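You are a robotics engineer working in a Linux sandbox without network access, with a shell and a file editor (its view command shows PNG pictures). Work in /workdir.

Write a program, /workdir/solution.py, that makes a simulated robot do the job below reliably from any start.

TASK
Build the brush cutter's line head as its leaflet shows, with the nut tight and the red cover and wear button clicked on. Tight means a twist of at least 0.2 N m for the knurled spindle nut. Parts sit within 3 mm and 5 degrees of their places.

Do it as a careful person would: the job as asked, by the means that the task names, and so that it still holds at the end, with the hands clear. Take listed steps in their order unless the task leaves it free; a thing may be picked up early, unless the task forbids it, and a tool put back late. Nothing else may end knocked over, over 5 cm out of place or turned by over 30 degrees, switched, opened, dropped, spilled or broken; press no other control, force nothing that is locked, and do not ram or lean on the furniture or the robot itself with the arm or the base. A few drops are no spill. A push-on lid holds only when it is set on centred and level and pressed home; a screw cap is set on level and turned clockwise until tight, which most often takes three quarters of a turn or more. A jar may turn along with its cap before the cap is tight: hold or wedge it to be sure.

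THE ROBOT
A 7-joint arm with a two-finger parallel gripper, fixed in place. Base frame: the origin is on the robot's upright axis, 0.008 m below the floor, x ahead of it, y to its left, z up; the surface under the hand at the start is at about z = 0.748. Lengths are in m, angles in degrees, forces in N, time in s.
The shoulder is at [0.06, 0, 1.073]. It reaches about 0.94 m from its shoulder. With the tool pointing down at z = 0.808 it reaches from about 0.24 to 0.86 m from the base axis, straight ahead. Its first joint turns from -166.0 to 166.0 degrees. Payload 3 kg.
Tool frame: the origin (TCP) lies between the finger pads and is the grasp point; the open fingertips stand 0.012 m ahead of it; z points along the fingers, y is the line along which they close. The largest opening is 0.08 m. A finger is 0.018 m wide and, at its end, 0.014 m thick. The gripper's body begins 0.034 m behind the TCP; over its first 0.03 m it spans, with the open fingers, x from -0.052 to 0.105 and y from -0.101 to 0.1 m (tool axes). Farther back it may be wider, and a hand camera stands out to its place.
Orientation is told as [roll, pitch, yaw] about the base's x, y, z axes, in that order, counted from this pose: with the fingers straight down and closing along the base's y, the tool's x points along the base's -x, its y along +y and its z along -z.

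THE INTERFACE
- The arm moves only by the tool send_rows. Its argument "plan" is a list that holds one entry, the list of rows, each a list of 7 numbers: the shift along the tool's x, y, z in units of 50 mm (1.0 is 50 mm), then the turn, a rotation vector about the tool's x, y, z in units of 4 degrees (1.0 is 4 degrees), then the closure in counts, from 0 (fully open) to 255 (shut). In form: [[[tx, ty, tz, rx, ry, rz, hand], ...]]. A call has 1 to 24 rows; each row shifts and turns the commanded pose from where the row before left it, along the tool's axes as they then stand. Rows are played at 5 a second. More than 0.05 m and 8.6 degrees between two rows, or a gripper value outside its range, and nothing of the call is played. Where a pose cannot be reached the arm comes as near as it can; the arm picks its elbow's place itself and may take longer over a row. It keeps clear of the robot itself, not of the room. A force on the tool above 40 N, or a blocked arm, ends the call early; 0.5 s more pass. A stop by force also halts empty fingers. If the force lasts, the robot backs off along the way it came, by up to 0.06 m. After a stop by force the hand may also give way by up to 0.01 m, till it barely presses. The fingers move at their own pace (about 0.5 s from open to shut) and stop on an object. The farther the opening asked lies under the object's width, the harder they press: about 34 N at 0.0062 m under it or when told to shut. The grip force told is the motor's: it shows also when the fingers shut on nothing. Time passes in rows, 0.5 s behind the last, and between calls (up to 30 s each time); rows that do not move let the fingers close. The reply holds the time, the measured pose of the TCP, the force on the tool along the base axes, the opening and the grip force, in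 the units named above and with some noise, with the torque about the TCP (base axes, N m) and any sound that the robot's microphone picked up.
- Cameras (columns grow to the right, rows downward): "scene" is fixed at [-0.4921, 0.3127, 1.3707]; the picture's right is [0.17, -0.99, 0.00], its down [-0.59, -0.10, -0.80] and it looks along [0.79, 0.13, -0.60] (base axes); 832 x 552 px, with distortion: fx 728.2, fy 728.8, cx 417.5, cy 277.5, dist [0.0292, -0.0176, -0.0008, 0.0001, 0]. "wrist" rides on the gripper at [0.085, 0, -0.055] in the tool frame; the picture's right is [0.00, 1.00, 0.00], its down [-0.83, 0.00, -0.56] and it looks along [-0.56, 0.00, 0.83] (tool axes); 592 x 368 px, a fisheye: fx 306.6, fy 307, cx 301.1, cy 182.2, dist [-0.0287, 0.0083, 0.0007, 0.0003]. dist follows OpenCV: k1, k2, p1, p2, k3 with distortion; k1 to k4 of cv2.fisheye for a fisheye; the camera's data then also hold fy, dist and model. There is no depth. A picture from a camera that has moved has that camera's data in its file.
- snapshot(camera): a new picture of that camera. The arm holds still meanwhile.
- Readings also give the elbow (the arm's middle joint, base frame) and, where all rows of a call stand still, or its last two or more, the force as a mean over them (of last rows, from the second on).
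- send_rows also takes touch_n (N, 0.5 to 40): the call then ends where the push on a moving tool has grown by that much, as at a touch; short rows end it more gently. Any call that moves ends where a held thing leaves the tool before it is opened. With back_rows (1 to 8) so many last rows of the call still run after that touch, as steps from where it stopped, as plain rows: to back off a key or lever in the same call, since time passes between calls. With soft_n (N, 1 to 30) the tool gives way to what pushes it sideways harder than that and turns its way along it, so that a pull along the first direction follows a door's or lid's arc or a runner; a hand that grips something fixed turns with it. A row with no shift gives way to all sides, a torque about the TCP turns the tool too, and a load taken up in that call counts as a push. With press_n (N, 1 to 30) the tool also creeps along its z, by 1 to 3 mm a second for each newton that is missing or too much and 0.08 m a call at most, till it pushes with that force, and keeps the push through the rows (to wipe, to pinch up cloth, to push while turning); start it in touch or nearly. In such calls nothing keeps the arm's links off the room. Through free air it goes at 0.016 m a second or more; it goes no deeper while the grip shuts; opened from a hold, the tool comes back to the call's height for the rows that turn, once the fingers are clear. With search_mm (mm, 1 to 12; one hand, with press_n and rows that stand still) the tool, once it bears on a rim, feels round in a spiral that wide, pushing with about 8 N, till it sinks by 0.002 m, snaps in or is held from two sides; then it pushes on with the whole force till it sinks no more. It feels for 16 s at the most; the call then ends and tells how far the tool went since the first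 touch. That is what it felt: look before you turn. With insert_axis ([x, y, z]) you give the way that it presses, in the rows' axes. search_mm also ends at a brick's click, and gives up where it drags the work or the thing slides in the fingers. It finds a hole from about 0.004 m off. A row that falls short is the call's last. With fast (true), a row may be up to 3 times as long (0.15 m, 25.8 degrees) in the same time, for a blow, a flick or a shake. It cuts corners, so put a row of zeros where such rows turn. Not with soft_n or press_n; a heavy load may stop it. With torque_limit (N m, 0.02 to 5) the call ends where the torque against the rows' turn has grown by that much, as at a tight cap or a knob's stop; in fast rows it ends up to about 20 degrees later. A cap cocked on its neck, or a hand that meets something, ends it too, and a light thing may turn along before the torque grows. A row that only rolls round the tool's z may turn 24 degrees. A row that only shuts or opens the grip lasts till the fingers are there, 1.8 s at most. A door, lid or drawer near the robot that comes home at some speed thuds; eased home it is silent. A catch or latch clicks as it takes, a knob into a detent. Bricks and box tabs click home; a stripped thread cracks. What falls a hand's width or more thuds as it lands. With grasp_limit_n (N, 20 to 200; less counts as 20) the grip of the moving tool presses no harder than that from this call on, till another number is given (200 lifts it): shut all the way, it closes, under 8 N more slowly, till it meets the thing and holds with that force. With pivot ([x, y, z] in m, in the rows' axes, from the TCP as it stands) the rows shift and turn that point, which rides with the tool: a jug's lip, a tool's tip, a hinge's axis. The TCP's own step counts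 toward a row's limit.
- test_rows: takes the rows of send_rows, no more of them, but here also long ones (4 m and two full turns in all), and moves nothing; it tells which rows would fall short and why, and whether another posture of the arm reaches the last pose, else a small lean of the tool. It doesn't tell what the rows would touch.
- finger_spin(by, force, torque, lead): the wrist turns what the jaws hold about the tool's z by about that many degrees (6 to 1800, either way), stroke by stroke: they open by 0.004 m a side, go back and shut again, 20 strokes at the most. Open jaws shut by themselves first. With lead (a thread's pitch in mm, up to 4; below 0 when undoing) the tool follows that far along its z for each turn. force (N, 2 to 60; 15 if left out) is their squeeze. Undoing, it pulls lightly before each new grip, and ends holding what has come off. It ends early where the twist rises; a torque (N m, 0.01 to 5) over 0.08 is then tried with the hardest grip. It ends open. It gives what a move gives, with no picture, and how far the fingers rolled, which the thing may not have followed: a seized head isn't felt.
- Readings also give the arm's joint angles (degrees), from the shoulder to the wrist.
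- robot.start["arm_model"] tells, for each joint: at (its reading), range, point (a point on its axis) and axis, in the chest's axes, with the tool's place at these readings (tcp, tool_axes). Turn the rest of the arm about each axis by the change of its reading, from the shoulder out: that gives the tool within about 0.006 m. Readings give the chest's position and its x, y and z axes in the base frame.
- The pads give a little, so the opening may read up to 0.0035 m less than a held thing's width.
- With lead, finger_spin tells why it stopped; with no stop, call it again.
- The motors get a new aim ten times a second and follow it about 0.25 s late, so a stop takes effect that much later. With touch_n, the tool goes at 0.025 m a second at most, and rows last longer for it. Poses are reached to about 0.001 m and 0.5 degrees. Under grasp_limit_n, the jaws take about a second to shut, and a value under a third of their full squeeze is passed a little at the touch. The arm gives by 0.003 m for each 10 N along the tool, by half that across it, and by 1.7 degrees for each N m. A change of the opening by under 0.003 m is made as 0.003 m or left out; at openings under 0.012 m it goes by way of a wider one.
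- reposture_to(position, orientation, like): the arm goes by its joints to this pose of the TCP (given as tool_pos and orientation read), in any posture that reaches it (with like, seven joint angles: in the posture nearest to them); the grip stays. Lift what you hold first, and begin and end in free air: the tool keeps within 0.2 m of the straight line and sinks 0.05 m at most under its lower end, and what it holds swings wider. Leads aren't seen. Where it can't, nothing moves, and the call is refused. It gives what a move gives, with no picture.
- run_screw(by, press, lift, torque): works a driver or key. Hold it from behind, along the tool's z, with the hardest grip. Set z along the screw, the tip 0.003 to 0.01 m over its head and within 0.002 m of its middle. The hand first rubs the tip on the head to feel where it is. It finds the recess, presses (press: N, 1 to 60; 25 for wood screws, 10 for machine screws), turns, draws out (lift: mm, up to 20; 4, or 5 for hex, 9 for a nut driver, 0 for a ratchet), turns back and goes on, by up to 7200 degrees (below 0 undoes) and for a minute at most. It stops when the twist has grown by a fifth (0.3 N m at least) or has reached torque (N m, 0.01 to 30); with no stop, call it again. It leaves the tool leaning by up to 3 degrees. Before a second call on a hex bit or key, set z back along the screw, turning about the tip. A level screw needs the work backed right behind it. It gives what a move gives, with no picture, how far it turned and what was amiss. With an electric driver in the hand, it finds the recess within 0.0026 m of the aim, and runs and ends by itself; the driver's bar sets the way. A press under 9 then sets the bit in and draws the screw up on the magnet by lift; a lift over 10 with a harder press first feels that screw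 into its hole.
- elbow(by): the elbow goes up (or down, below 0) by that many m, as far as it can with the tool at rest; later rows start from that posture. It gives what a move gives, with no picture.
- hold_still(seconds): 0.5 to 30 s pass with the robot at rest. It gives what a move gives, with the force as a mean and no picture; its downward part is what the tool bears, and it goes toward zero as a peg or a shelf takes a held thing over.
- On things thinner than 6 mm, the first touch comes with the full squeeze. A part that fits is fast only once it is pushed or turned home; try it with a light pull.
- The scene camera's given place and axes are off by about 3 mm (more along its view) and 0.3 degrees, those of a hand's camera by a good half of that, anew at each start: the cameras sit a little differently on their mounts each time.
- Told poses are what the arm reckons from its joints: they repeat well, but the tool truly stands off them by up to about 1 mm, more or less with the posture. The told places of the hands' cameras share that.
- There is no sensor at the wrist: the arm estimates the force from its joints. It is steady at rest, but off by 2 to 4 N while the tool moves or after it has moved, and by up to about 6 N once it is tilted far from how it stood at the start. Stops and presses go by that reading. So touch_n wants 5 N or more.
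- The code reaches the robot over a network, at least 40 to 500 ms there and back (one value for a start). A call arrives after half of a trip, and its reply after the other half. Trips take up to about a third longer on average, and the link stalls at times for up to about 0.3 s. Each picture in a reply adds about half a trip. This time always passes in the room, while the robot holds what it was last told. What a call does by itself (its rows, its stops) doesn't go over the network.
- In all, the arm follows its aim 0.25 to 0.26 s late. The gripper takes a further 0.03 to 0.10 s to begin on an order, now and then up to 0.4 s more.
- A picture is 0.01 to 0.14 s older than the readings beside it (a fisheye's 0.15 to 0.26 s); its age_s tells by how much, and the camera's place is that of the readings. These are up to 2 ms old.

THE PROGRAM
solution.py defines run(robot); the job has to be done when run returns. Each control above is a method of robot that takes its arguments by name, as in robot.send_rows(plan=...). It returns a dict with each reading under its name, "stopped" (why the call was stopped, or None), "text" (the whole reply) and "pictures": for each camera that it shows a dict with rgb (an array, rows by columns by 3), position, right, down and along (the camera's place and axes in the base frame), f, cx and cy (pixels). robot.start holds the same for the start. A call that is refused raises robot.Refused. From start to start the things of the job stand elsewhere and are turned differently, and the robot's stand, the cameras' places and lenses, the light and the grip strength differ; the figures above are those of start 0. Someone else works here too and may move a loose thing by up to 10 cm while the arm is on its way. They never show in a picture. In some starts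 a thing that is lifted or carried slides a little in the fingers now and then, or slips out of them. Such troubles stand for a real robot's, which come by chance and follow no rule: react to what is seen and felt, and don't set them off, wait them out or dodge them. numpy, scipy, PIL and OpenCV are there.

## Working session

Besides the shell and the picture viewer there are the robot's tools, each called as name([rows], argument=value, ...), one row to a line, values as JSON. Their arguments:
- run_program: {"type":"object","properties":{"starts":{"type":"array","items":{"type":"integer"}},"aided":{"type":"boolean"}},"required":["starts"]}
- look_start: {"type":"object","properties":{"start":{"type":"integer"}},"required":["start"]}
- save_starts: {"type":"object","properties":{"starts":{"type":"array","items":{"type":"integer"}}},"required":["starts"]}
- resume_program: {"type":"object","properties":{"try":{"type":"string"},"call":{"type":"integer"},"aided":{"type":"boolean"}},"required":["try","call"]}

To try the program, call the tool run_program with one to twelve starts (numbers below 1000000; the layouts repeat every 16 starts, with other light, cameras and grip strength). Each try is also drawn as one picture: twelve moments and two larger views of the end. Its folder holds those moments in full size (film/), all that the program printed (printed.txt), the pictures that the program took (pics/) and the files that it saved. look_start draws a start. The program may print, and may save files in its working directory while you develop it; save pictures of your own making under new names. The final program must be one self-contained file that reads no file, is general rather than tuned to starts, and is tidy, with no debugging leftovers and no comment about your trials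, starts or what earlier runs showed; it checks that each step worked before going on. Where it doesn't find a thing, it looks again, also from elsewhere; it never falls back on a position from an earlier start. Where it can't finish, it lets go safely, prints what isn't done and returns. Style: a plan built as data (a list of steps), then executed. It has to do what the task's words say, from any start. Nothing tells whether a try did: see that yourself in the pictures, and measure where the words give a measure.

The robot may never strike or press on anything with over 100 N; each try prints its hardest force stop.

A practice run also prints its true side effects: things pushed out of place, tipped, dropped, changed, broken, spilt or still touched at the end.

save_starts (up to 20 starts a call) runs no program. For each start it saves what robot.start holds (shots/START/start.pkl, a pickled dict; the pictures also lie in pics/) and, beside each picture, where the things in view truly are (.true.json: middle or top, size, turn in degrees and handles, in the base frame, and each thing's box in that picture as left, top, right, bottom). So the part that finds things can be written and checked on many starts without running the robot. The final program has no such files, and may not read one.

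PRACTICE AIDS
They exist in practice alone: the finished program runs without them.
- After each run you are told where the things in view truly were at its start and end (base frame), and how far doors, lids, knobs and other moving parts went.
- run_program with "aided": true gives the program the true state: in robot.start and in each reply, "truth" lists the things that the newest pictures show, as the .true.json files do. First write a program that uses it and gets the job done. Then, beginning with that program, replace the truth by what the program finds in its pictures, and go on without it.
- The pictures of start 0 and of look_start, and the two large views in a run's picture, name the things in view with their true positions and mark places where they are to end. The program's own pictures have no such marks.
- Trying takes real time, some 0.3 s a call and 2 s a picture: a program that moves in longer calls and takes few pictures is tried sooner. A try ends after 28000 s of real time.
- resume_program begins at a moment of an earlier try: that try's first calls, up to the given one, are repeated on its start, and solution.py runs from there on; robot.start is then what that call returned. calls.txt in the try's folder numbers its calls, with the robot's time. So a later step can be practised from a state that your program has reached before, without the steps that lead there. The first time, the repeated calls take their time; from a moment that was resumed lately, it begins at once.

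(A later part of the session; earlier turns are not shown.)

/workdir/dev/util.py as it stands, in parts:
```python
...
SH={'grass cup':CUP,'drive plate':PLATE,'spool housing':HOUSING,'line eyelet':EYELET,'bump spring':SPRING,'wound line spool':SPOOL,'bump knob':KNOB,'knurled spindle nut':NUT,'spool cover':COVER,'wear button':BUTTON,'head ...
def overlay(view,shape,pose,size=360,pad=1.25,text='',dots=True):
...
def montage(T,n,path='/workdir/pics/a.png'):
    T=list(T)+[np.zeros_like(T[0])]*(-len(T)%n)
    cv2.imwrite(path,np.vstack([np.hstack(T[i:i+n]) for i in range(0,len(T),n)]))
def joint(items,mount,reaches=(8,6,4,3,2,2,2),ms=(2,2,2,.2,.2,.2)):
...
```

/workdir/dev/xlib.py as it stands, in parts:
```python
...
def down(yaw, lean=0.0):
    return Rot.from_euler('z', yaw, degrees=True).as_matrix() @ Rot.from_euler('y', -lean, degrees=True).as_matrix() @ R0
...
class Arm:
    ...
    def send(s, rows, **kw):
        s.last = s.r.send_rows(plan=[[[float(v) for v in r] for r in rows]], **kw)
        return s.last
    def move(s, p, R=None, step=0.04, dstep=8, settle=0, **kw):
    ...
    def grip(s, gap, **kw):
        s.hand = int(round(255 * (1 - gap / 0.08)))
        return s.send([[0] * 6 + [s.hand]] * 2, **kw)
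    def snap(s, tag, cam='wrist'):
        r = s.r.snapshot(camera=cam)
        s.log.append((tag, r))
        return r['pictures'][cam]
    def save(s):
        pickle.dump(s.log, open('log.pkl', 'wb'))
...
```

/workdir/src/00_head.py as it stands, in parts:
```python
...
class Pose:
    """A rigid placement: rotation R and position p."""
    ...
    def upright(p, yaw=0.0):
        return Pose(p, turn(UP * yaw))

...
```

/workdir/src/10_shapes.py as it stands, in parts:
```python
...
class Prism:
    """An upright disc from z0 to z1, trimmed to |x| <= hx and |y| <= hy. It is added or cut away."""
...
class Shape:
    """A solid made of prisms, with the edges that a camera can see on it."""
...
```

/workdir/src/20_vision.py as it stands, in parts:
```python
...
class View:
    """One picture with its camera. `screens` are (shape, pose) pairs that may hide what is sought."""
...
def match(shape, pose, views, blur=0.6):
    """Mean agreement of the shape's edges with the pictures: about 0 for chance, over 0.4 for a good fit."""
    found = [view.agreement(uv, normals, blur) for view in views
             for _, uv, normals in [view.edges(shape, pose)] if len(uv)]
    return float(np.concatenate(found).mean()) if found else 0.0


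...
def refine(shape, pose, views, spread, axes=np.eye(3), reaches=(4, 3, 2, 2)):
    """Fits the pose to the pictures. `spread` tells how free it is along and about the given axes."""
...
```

View /workdir/pics/a.png

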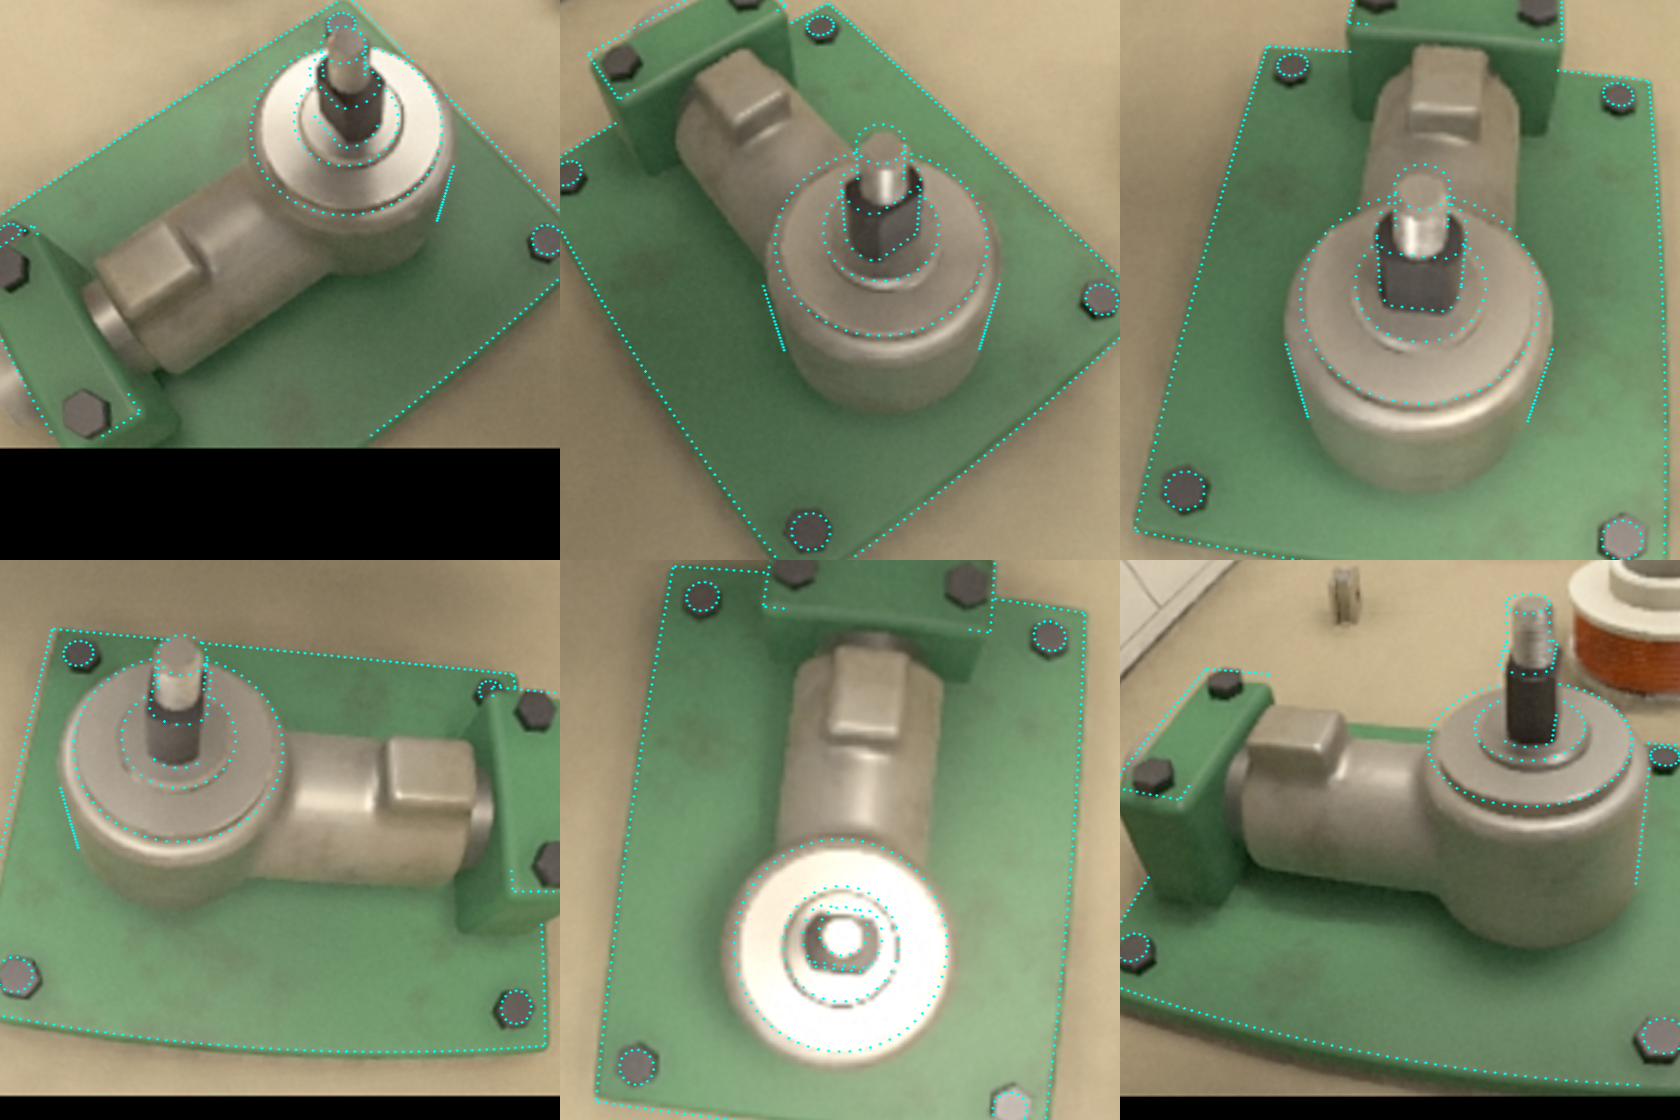

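View /workdir/pics/b.png

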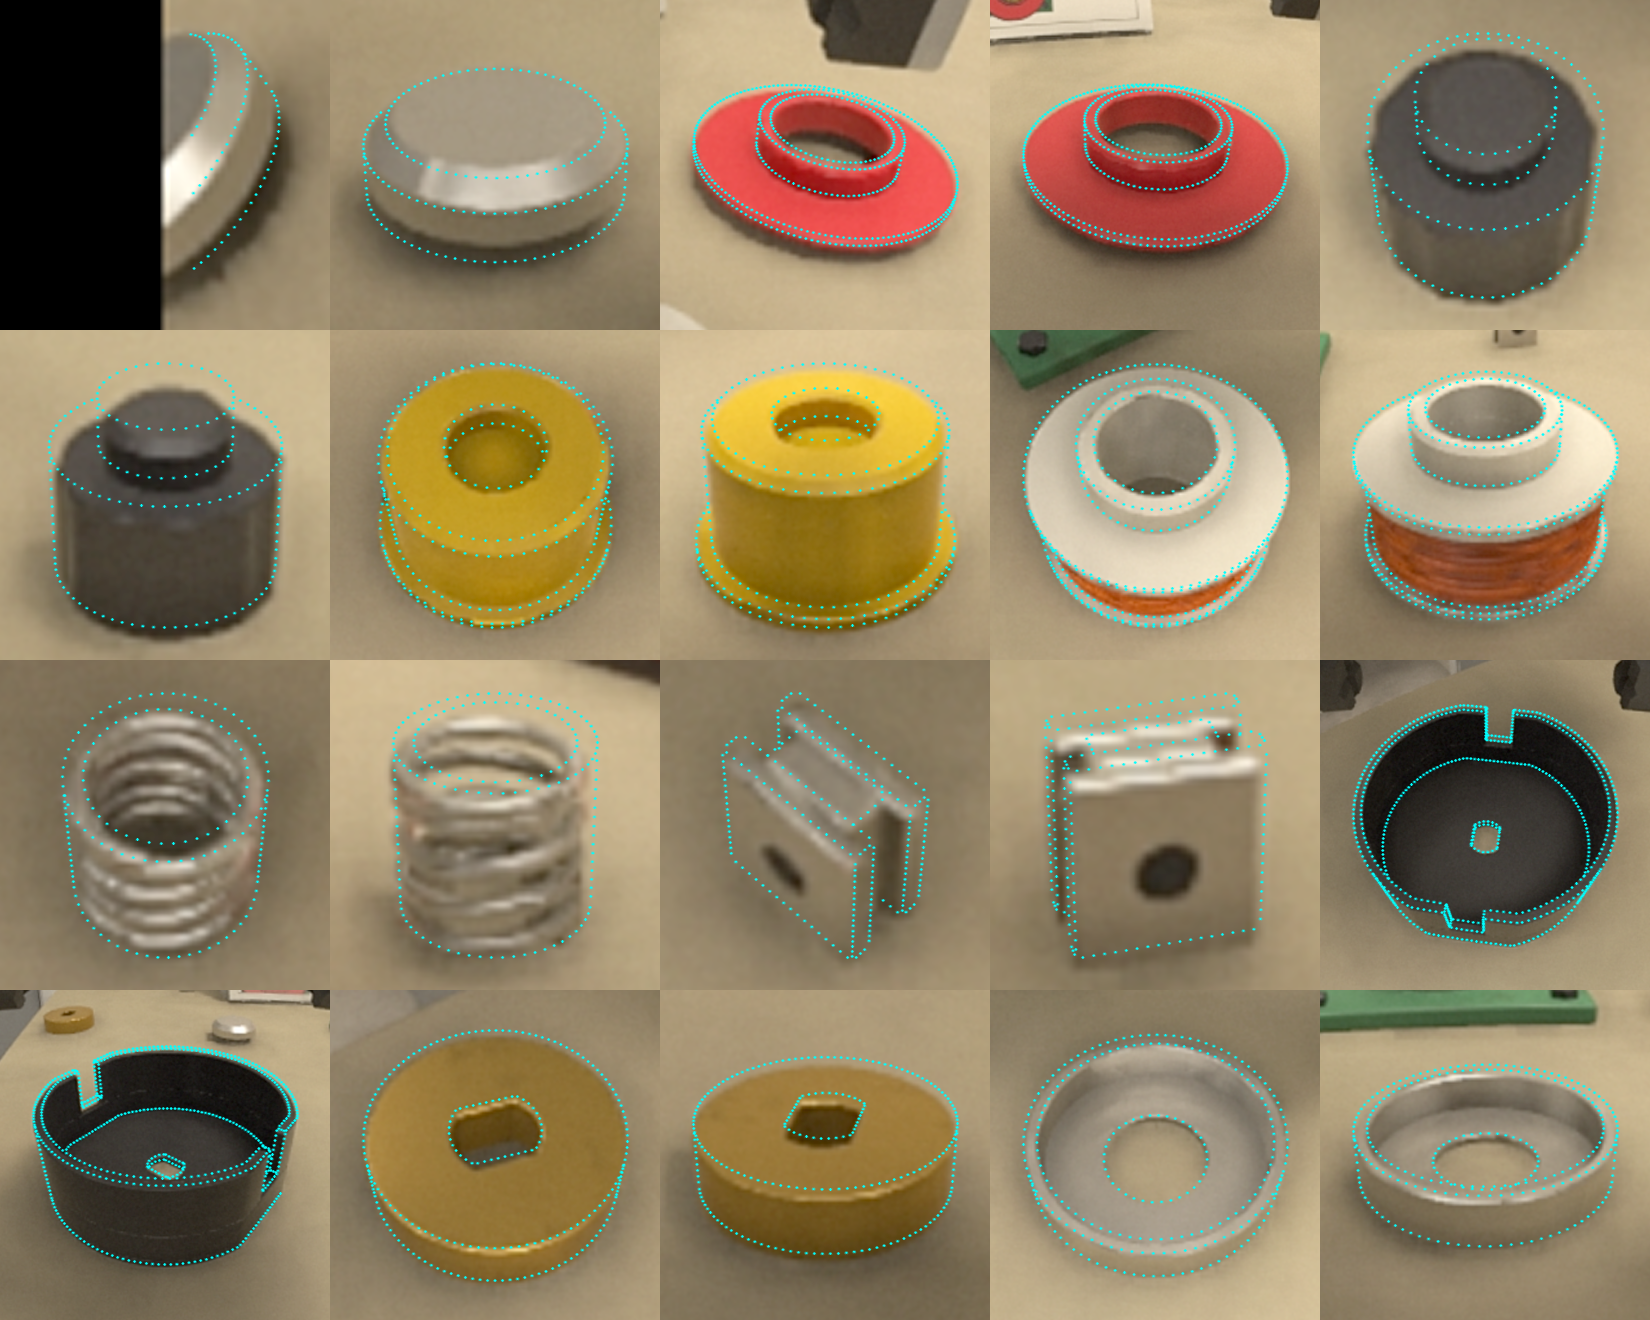

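```bash
cd /workdir; cat > dev/t3.py <<'EOF'
from util import *
L=pickle.load(open('runs/003_start0/log.pkl','rb'))
T={t['name']:t for t in reversed(json.load(open('shots/0/pics/000_scene.true.json'))['things'])}
V={}
for t,r in L: V.setdefault(t,[]).append(View(r['pictures']['wrist']))
names=['grass cup','drive plate','spool housing','knurled spindle nut','wound line spool','bump knob']
it=[[SH[n],Pose.upright([*np.array(T[n]['centre'][:2])*1000,748],T[n]['yaw']),V[n]] for n in names]
m=joint(it,np.array([-1.6,2.2,-2,0,.1,0]),(4,3,3,2,2,2)); print(m,[round(p.p[2],2) for s,p,v in it])
def head(d):
    return Shape([Prism(0,d['pz'],hx=d['hx'],hy=d['hy'],y=d['py'],edges='top'),
     Prism(d['pz'],d['kz'],hx=d['kx'],hy=d['khy'],y=d['ky'],edges='top'),
     Prism(6,46,hx=19,hy=36,y=36,edges=''),Prism(6,44,r=d['br'],edges='side'),
     Prism(44,d['z1'],r=d['r1'],edges='top'),Prism(d['z1'],d['z2'],r=d['r2'],edges='top'),
     Prism(d['z2'],d['z3'],r=d['r3'],hy=d['h3']),Prism(d['z3'],d['z4'],r=d['r4'],edges='top side')]
     +[Prism(d['pz'],d['bz'],r=d['bor'],x=x,y=y,edges='top') for x in (-d['bx'],d['bx']) for y in (d['by0'],d['by1'])])
d=dict(pz=7,hx=55.8,hy=69.5,py=28,kz=43,kx=24.6,khy=9.6,ky=82,br=25,z1=48.5,r1=21,z2=51,r2=11.1,z3=67.5,r3=6.9,h3=5,z4=79,r4=3.8,bz=10.5,bor=4.7,bx=45,by0=-32,by1=88,X=240.4,Y=511,A=-6.4)
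def sc(d): return match(head(d),Pose.upright([d['X'],d['Y'],748],d['A']),V['head'])
best=sc(d)
for st in (.8,.4,.4,.2,.2,.1):
    for k in d:
        for sg in (1,-1):
            while True:
                e=dict(d); e[k]+=sg*st*(.3 if k=='A' else 1); s=sc(e)
                if s>best: best,d=s,e
                else: break
    print(st,best)
print({k:round(v,2) for k,v in d.items()})
H=head(d); p=Pose.upright([d['X'],d['Y'],748],d['A'])
for v in V['head']:
    q=refine(H,p,[v],[5,5,5,1e-3,1e-3,2]); q2=refine(H,p,[v],[5,5,1e-3,1e-3,1e-3,2]); print(q.p-p.p,round(q.yaw,2),q2.p-p.p)
it=[[H,p,V['head']]]; print(joint(it,m,(3,2,2,2)),it[0][1].p)
montage([overlay(v,H,it[0][1],500,.8) for v in [V['head'][i] for i in (2,3,8)]],3)
EOF
python3 dev/t3.py
```

```text
[-1.47  3.24 -2.43  0.25  0.13  0.06] [np.float64(748.29), np.float64(748.29), np.float64(748.07), np.float64(748.41), np.float64(748.53), np.float64(747.83)]
0.8 0.5765622854232788
0.4 0.6231516599655151
0.4 0.6265750527381897
0.2 0.6309587955474854
0.2 0.6346971392631531
0.1 0.6367629170417786
{'pz': 1.0, 'hx': 56.9, 'hy': 71.3, 'py': 29.5, 'kz': 37.9, 'kx': 25.2, 'khy': 10.0, 'ky': 81.8, 'br': 24.4, 'z1': 44.9, 'r1': 21.3, 'z2': 48.1, 'r2': 11.7, 'z3': 65.0, 'r3': 6.5, 'h3': 5, 'z4': 76.5, 'r4': 3.5, 'bz': 6.1, 'bor': 4.8, 'bx': 45.7, 'by0': -31.4, 'by1': 87.7, 'X': 239.8, 'Y': 511, 'A': -6.64}
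[0.96 0.57 0.06] -6.53 [0.98 0.54 0.  ]
[0.18 1.44 0.57] -6.59 [0.31 1.34 0.  ]
[-0.15  0.52 -0.25] -6.58 [-0.19  0.46 -0.  ]
[-0.47 -0.89  0.12] -6.58 [-0.48 -0.85  0.  ]
[-0.06 -0.7  -0.15] -6.64 [-0.03 -0.74 -0.  ]
[ 1.11 -0.37  0.55] -6.6 [ 0.94 -0.52  0.  ]
[ 0.02 -2.37  0.04] -6.44 [ 0.02 -2.38 -0.  ]
[-0.74 -0.45 -0.03] -6.68 [-0.73 -0.48 -0.  ]
[0.38 1.44 0.01] -6.56 [0.38 1.44 0.  ]
[-1.91  1.95 -0.99  0.22  0.35 -0.34] [240.32 510.6  749.58]
```

View /workdir/pics/a.png

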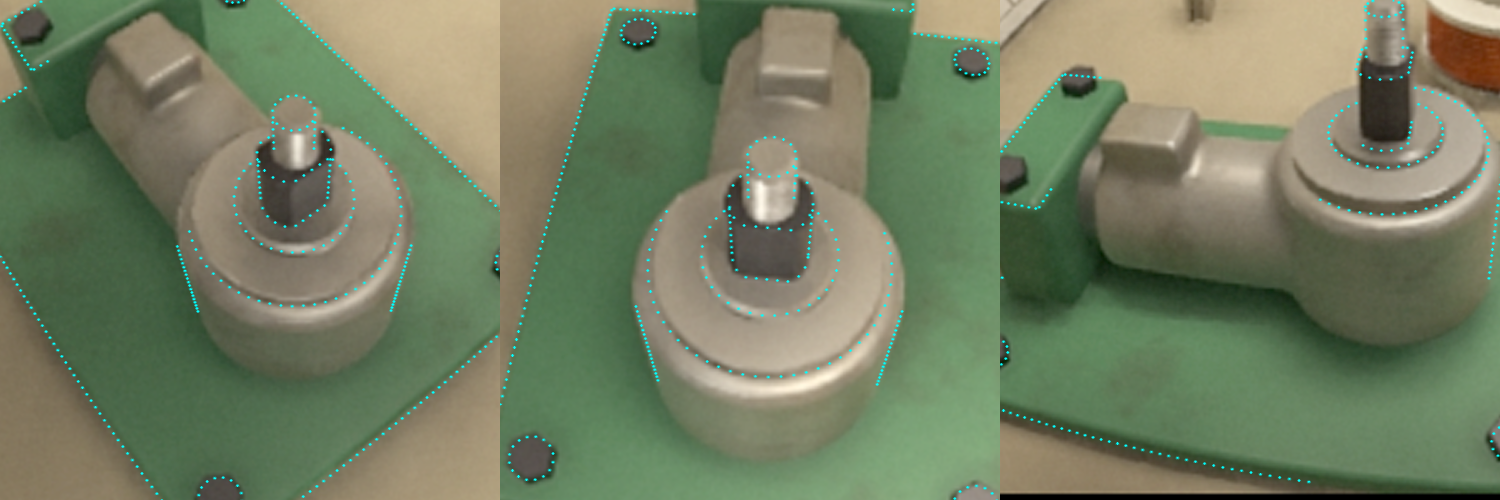

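```bash
cd /workdir; sed -i "s/^def head(d):/for v in V['head']: v.remount(m)\n&/; s/y=d\['py'\],edges='top'/y=d['py'],edges='top foot'/" dev/t3.py; python3 dev/t3.py
```

```text
[-1.47  3.24 -2.43  0.25  0.13  0.06] [np.float64(748.29), np.float64(748.29), np.float64(748.07), np.float64(748.41), np.float64(748.53), np.float64(747.83)]
0.8 0.7107967734336853
0.4 0.7436171770095825
0.4 0.7634029388427734
0.2 0.7870651483535767
0.2 0.7967712879180908
0.1 0.8036298751831055
{'pz': 6.1, 'hx': 56.4, 'hy': 69.8, 'py': 29.4, 'kz': 40.9, 'kx': 25.5, 'khy': 11.2, 'ky': 82.6, 'br': 24.5, 'z1': 50.1, 'r1': 20.0, 'z2': 53.0, 'r2': 10.1, 'z3': 69.1, 'r3': 6.7, 'h3': 5, 'z4': 80.3, 'r4': 3.8, 'bz': 10.9, 'bor': 4.6, 'bx': 45.3, 'by0': -30.6, 'by1': 88.1, 'X': 240.3, 'Y': 510.1, 'A': -6.58}
[-0.43  0.07  0.45] -6.5 [-0.31 -0.1   0.  ]
[-0.22  0.24  0.34] -6.54 [-0.1   0.21  0.  ]
[-0.07 -0.06 -0.27] -6.47 [-0.14 -0.14 -0.  ]
[-0.08  0.01 -0.31] -6.61 [-0.08 -0.06 -0.  ]
[ 0.01 -0.09 -0.33] -6.71 [ 0.08 -0.13 -0.  ]
[0.2  0.32 0.04] -6.72 [0.19 0.31 0.  ]
[ 0.29 -0.31  0.1 ] -6.48 [ 0.28 -0.32  0.  ]
[-0.04  0.73 -0.51] -6.6 [-0.07  0.38 -0.  ]
[ 0.47 -0.05 -0.46] -6.55 [ 0.14 -0.02 -0.  ]
[-1.73  2.95 -3.    0.02  0.25 -0.07] [240.24 510.21 748.53]
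```

View /workdir/pics/a.png

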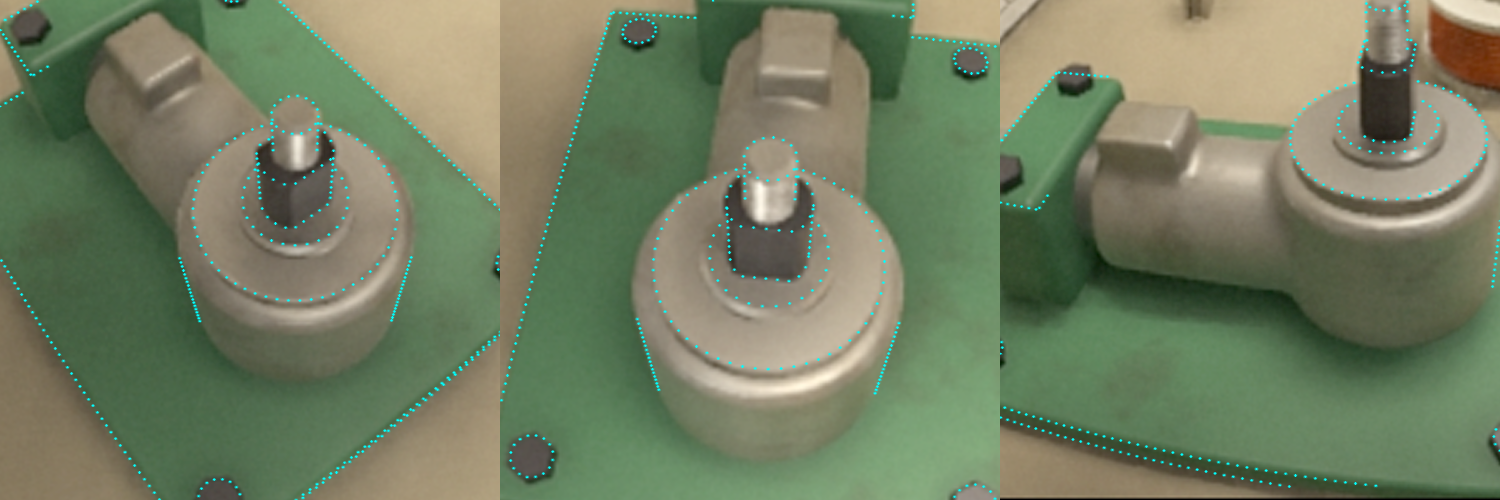

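save_starts(starts=[16,17,18,19,20,21,22,23,24,25,26,27,28,29,30,31,46,62])

```text
shots/16: start.pkl, pics/000_scene.true.json, pics/000_wrist.true.json
shots/17: start.pkl, pics/000_scene.true.json, pics/000_wrist.true.json
shots/18: start.pkl, pics/000_scene.true.json, pics/000_wrist.true.json
shots/19: start.pkl, pics/000_scene.true.json, pics/000_wrist.true.json
shots/20: start.pkl, pics/000_scene.true.json, pics/000_wrist.true.json
shots/21: start.pkl, pics/000_scene.true.json, pics/000_wrist.true.json
shots/22: start.pkl, pics/000_scene.true.json, pics/000_wrist.true.json
shots/23: start.pkl, pics/000_scene.true.json, pics/000_wrist.true.json
shots/24: start.pkl, pics/000_scene.true.json, pics/000_wrist.true.json
shots/25: start.pkl, pics/000_scene.true.json, pics/000_wrist.true.json
shots/26: start.pkl, pics/000_scene.true.json, pics/000_wrist.true.json
shots/27: start.pkl, pics/000_scene.true.json, pics/000_wrist.true.json
shots/28: start.pkl, pics/000_scene.true.json, pics/000_wrist.true.json
shots/29: start.pkl, pics/000_scene.true.json, pics/000_wrist.true.json
shots/30: start.pkl, pics/000_scene.true.json, pics/000_wrist.true.json
shots/31: start.pkl, pics/000_scene.true.json, pics/000_wrist.true.json
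shots/46: start.pkl, pics/000_scene.true.json, pics/000_wrist.true.json
shots/62: start.pkl, pics/000_scene.true.json, pics/000_wrist.true.json
```

```bash
cd /workdir; python3 -c "
import json,pickle,numpy as np
for s in [x for k in range(16) for x in (k,k+16)]+[46,62]:
    t=json.load(open(f'shots/{s}/pics/000_scene.true.json'))['things'][:11]
    d=pickle.load(open(f'shots/{s}/start.pkl','rb'))
    print(s,t[0]['foot_top_z'][0],t[0]['centre'][:2],t[0]['yaw'],[int(1000*np.hypot(x['centre'][0]-.06,x['centre'][1])) for x in t],d['pictures']['scene']['position'].round(2),d['pictures']['wrist']['f'])
"
cat > dev/x3.py <<'EOF'
def run(robot):
    np.set_printoptions(precision=2, suppress=True)
    a = Arm(robot)
    a.move([0.34, 0.36, 0.85], down(60), settle=1)
    cmd = a.p.copy(); R = a.R.copy()
    def step(d, n=1, **kw):
        nonlocal cmd
        d = np.array(d) / 1000; cmd = cmd + d
        l = a.send([[*(R.T @ d / 0.05 / n), 0, 0, 0, a.hand]] * n, **kw)
        print(d * 1000, 'err', (np.array(l['tool_pos']) - cmd) * 1000, 'z', l['tool_pos'][2], l['orientation'], l['force'], l['stopped'], l['clock'])
    for d in [[0,0,0],[0,0,0],[.3,0,0],[.3,0,0],[.3,0,0],[-.3,0,0],[-.3,0,0],[-.3,0,0],[0,.5,0],[0,.5,0],[0,-.5,0],[0,0,-2],[0,0,-2],[0,0,-2],[0,0,-10],[0,0,-10],[0,0,0],[0,0,10],[20,0,0],[0,0,0],[-20,0,0],[0,0,0],[0,0,-30],[0,0,-20]]:
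        step(d)
    for g in (0.06, 0.04, 0.02, 0.012, 0.008, 0.0):
        l = a.grip(g); print(g, a.hand, l['finger_gap'], l['gripper_force'], l['clock']); a.snap('f')
    print(robot.hold_still(seconds=1)['text'])
    step([0, 0, -35], 14, touch_n=6); print(a.last['text'])
    step([0,0,0], 3); step([0,0,0], 3); step([0,0,-1]); step([0,0,0], 3); step([0,0,-2]); step([0,0,0], 3); step([0,0,-2]); step([0,0,0], 3); step([0,0,3]); step([0,0,0], 3); step([0,0,10]); step([0,0,0], 3)
    step([0, 0, -20], 20, touch_n=6); step([0,0,0], 3)
    step([0,0,0], 10, press_n=15); print(a.last['text']); step([0,0,0], 3); step([0,0,40]); step([0,0,0], 3)
    print(robot.test_rows(plan=[[[-10, 0, 0, 0, 0, 0, 0]]]))
    print(robot.test_rows(plan=[[[-1, 0, 0, 0, 0, 0, 0]]]))
    a.save()
EOF
cat dev/xlib.py dev/x3.py > solution.py
```

```text
0 0.748 [0.238, 0.379] 17.0 [418, 662, 452, 675, 751, 564, 553, 580, 415, 676, 598] [-0.49  0.31  1.37] 306.6
16 0.731 [0.238, 0.379] 17.0 [418, 662, 452, 675, 751, 564, 553, 580, 415, 676, 598] [-0.28  0.29  1.59] 306.6
1 0.743 [0.359, 0.21] 140.0 [365, 582, 585, 601, 454, 488, 554, 628, 355, 728, 639] [-0.33  0.36  1.41] 306.6
17 0.745 [0.359, 0.21] 140.0 [365, 582, 585, 601, 454, 488, 554, 628, 355, 728, 639] [-0.35  0.26  1.4 ] 306.6
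2 0.737 [0.35, 0.378] 124.0 [476, 701, 500, 630, 500, 670, 572, 518, 461, 809, 647] [ 0.85 -0.12  1.44] 306.6
18 0.746 [0.35, 0.378] 124.0 [476, 701, 500, 630, 500, 670, 572, 518, 461, 809, 647] [0.89 0.01 1.52] 306.6
3 0.736 [0.448, 0.401] 44.0 [557, 400, 453, 712, 823, 669, 498, 521, 674, 727, 650] [-0.13  0.44  1.57] 306.6
19 0.733 [0.448, 0.401] 44.0 [557, 400, 453, 712, 823, 669, 498, 521, 674, 727, 650] [ 0.74 -0.39  1.41] 306.6
4 0.744 [0.487, 0.174] -179.0 [461, 417, 568, 665, 687, 468, 576, 732, 710, 788, 522] [-0.14  0.59  1.42] 306.6
20 0.735 [0.487, 0.174] -179.0 [461, 417, 568, 665, 687, 468, 576, 732, 710, 788, 522] [-0.02  0.41  1.62] 306.6
5 0.744 [0.341, 0.344] 157.0 [444, 720, 548, 631, 496, 573, 556, 412, 490, 659, 635] [ 0.52 -0.36  1.63] 306.6
21 0.749 [0.341, 0.344] 157.0 [444, 720, 548, 631, 496, 573, 556, 412, 490, 659, 635] [-0.21  0.44  1.36] 306.6
6 0.731 [0.455, 0.18] -143.0 [434, 488, 607, 759, 468, 486, 706, 516, 632, 720, 509] [0.03 0.67 1.41] 306.6
22 0.741 [0.455, 0.18] -143.0 [434, 488, 607, 759, 468, 486, 706, 516, 632, 720, 509] [-0.16  0.39  1.39] 306.6
7 0.731 [0.236, 0.441] -87.0 [474, 495, 629, 539, 580, 575, 648, 662, 728, 768, 743] [ 0.53 -0.35  1.54] 306.6
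23 0.742 [0.236, 0.441] -87.0 [474, 495, 629, 538, 580, 575, 648, 661, 728, 768, 743] [ 0.82 -0.31  1.49] 306.6
8 0.732 [0.096, 0.552] -94.0 [553, 373, 432, 716, 630, 695, 574, 597, 706, 484, 611] [0.89 0.13 1.42] 306.6
24 0.745 [0.096, 0.552] -94.0 [553, 373, 432, 716, 630, 695, 574, 597, 706, 484, 611] [0.96 0.2  1.36] 306.6
9 0.734 [0.393, 0.398] -129.0 [518, 620, 478, 414, 766, 485, 642, 509, 549, 765, 599] [ 1.08 -0.16  1.63] 306.6
25 0.732 [0.393, 0.398] -129.0 [518, 620, 478, 414, 766, 485, 642, 509, 549, 765, 599] [ 0.82 -0.02  1.42] 306.6
10 0.732 [0.259, -0.438] 7.0 [481, 388, 553, 515, 302, 622, 500, 645, 395, 778, 626] [-0.43 -0.99  1.38] 306.6
26 0.744 [0.438, 0.259] 97.0 [458, 379, 554, 532, 317, 604, 446, 589, 371, 718, 580] [ 0.61 -0.54  1.5 ] 306.6
11 0.745 [0.126, 0.637] -66.0 [640, 724, 478, 494, 771, 586, 739, 520, 380, 682, 487] [-0.32  0.31  1.59] 306.6
27 0.741 [0.126, 0.637] -66.0 [640, 724, 478, 494, 771, 586, 739, 520, 380, 682, 487] [-0.39  0.33  1.52] 306.6
12 0.736 [0.642, 0.193] -175.0 [613, 728, 614, 492, 446, 506, 560, 467, 803, 710, 625] [-0.08  0.56  1.41] 306.6
28 0.744 [0.642, 0.193] -175.0 [613, 728, 614, 492, 446, 506, 560, 467, 803, 710, 625] [-0.36  0.65  1.55] 306.6
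13 0.743 [0.073, 0.468] -60.0 [468, 439, 484, 670, 511, 717, 609, 633, 590, 735, 546] [ 0.96 -0.2   1.6 ] 306.6
29 0.734 [0.074, 0.468] -60.0 [468, 440, 484, 670, 511, 717, 609, 633, 590, 735, 546] [-0.42  0.19  1.4 ] 306.6
14 0.735 [0.654, 0.211] 31.0 [630, 737, 592, 504, 770, 513, 707, 584, 711, 813, 868] [-0.03  0.42  1.38] 306.6
30 0.749 [0.314, 0.611] 76.0 [661, 780, 635, 547, 801, 550, 734, 609, 751, 835, 900] [-0.3   0.32  1.38] 306.6
15 0.739 [0.563, 0.302] -138.0 [586, 510, 652, 580, 786, 754, 748, 536, 505, 680, 663] [ 0.81 -0.27  1.58] 306.6
31 0.748 [0.563, 0.302] -138.0 [586, 510, 652, 580, 786, 754, 748, 536, 505, 680, 663] [ 0.82 -0.29  1.57] 306.6
46 0.731 [0.654, 0.211] 31.0 [630, 737, 592, 504, 770, 513, 707, 584, 711, 813, 868] [ 0.87 -0.38  1.45] 306.6
62 0.738 [0.654, 0.211] 31.0 [630, 737, 592, 504, 770, 513, 707, 584, 711, 813, 868] [0.09 0.39 1.56] 306.6
```

run_program(starts=[0], aided=true)

```text
start 0: the program ran to its end; ended at 62 s after 59 calls; force stops 0; side effects: none; picture: runs/005_start0/film.png
truly, at the start (base frame, m): grass cup middle [0.238, 0.379, 0.754], turned 17.0 degrees; drive plate middle [-0.03, 0.656, 0.754], turned 68.0 degrees; spool housing middle [0.02, 0.451, 0.766], turned 132.0 degrees; line eyelet middle [0.388, 0.59, 0.758], turned 94.0 degrees; line eyelet middle [0.095, 0.751, 0.758], turned -101.0 degrees; bump spring middle [0.432, 0.425, 0.759], turned -51.0 degrees; wound line spool middle [0.355, 0.468, 0.767], turned -177.0 degrees; bump knob middle [0.53, 0.341, 0.762], turned 105.0 degrees; knurled spindle nut middle [0.146, 0.406, 0.759], turned -153.0 degrees; spool cover middle [0.499, 0.515, 0.758], turned -31.0 degrees; wear button middle [0.098, 0.597, 0.756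], turned -59.0 degrees
truly, at the end (base frame, m): grass cup middle [0.238, 0.379, 0.754], turned 17.0 degrees; drive plate middle [-0.03, 0.656, 0.754], turned 68.0 degrees; spool housing middle [0.02, 0.451, 0.766], turned 132.0 degrees; line eyelet middle [0.388, 0.59, 0.758], turned 94.0 degrees; line eyelet middle [0.095, 0.751, 0.758], turned -101.0 degrees; bump spring middle [0.432, 0.425, 0.759], turned -51.0 degrees; wound line spool middle [0.355, 0.468, 0.767], turned -177.0 degrees; bump knob middle [0.53, 0.341, 0.762], turned 105.0 degrees; knurled spindle nut middle [0.146, 0.406, 0.759], turned -153.0 degrees; spool cover middle [0.499, 0.515, 0.758], turned -31.0 degrees; wear button middle [0.098, 0.597, 0.756], turned -59.0 degrees; base gasket middle [0.634, 0.343, 0.764], turned -7.0 degrees; cylinder head middle [0.664, 0.47, 0.762], turned -7.0 degrees; copper head gasket middle [0.723, 0.332, 0.764], turned -7.0 degrees; line head leaflet middle [0.344, 0.768, 0.881], turned -5.0 degrees; cylinder barrel middle [0.768, 0.455, 0.772], turned -7.0 degrees
, 0.048], 'yaw': -7.0, 'tilt': 0, 'foot_top_z': [0.748, 0.796]}], 'pictures': {}}
{'stopped': None, 'text': 'every row is in reach', 'every row is in reach': '', 'truth': [{'name': 'grass cup', 'centre': [0.238, 0.379, 0.754], 'size': [0.058, 0.058, 0.012], 'yaw': 17.0, 'tilt': 0, 'foot_top_z': [0.748, 0.76]}, {'name': 'drive plate', 'centre': [-0.03, 0.656, 0.754], 'size': [0.044, 0.044, 0.012], 'yaw': 68.0, 'tilt': 0, 'foot_top_z': [0.748, 0.76]}, {'name': 'spool housing', 'centre': [0.02, 0.451, 0.766], 'size': [0.092, 0.098, 0.036], 'yaw': 132.0, 'tilt': 0, 'foot_top_z': [0.748, 0.784]}, {'name': 'line eyelet', 'centre': [0.388, 0.59, 0.758], 'size': [0.01, 0.017, 0.019], 'yaw': 94.0,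 'tilt': 0, 'foot_top_z': [0.748, 0.767]}, {'name': 'line eyelet', 'centre': [0.095, 0.751, 0.758], 'size': [0.01, 0.017, 0.019], 'yaw': -101.0, 'tilt': 0, 'foot_top_z': [0.748, 0.767]}, {'name': 'bump spring', 'centre': [0.432, 0.425, 0.759], 'size': [0.023, 0.023, 0.021], 'yaw': -51.0, 'tilt': 0, 'foot_top_z': [0.748, 0.769]}, {'name': 'wound line spool', 'centre': [0.355, 0.468, 0.767], 'size': [0.064, 0.064, 0.038], 'yaw': -177.0, 'tilt': 0, 'foot_top_z': [0.748, 0.786]}, {'name': 'bump knob', 'centre': [0.53, 0.341, 0.762], 'size': [0.05, 0.05, 0.028], 'yaw': 105.0, 'tilt': 0, 'foot_top_z': [0.748, 0.776]}, {'name': 'knurled spindle nut', 'centre': [0.146, 0.406, 0.759], 'size': [0.026, 0.026, 0.022], 'yaw': -153.0, 'tilt': 0, 'foot_top_z': [0.748, 0.77]}, {'name': 'spool cover', 'centre': [0.499, 0.515, 0.758], 'size': [0.1, 0.1, 0.02], 'yaw': -31.0, 'tilt': 0, 'foot_top_z': [0.748, 0.768]}, {'name': 'wear button', 'centre': [0.098, 0.597, 0.756], 'size': [0.034, 0.034, 0.015], 'yaw': -59.0, 'tilt': 0, 'foot_top_z': [0.748, 0.763]}, {'name': 'base gasket', 'centre': [0.634, 0.343, 0.764], 'size': [0.06, 0.056, 0.002], 'yaw': -7.0, 'tilt': 0, 'foot_top_z': [0.763, 0.765]}, {'name': 'cylinder head', 'centre': [0.664, 0.47, 0.762], 'size': [0.064, 0.058, 0.028], 'yaw': -7.0, 'tilt': 0, 'foot_top_z': [0.748, 0.776]}, {'name': 'copper head gasket', 'centre': [0.723, 0.332, 0.764], 'size': [0.054, 0.054, 0.001], 'yaw': -7.0, 'tilt': 0, 'foot_top_z': [0.763, 0.764]}, {'name': 'line head leaflet', 'centre': [0.344, 0.768, 0.881], 'size': [0.42, 0.193, 0.265], 'yaw': -5.0, 'tilt': 0, 'foot_top_z': [0.748, 1.014]}, {'name': 'cylinder barrel', 'centre': [0.768, 0.455, 0.772], 'size': [0.064, 0.064, 0.048], 'yaw': -7.0, 'tilt': 0, 'foot_top_z': [0.748, 0.796]}], 'pictures': {}}
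```

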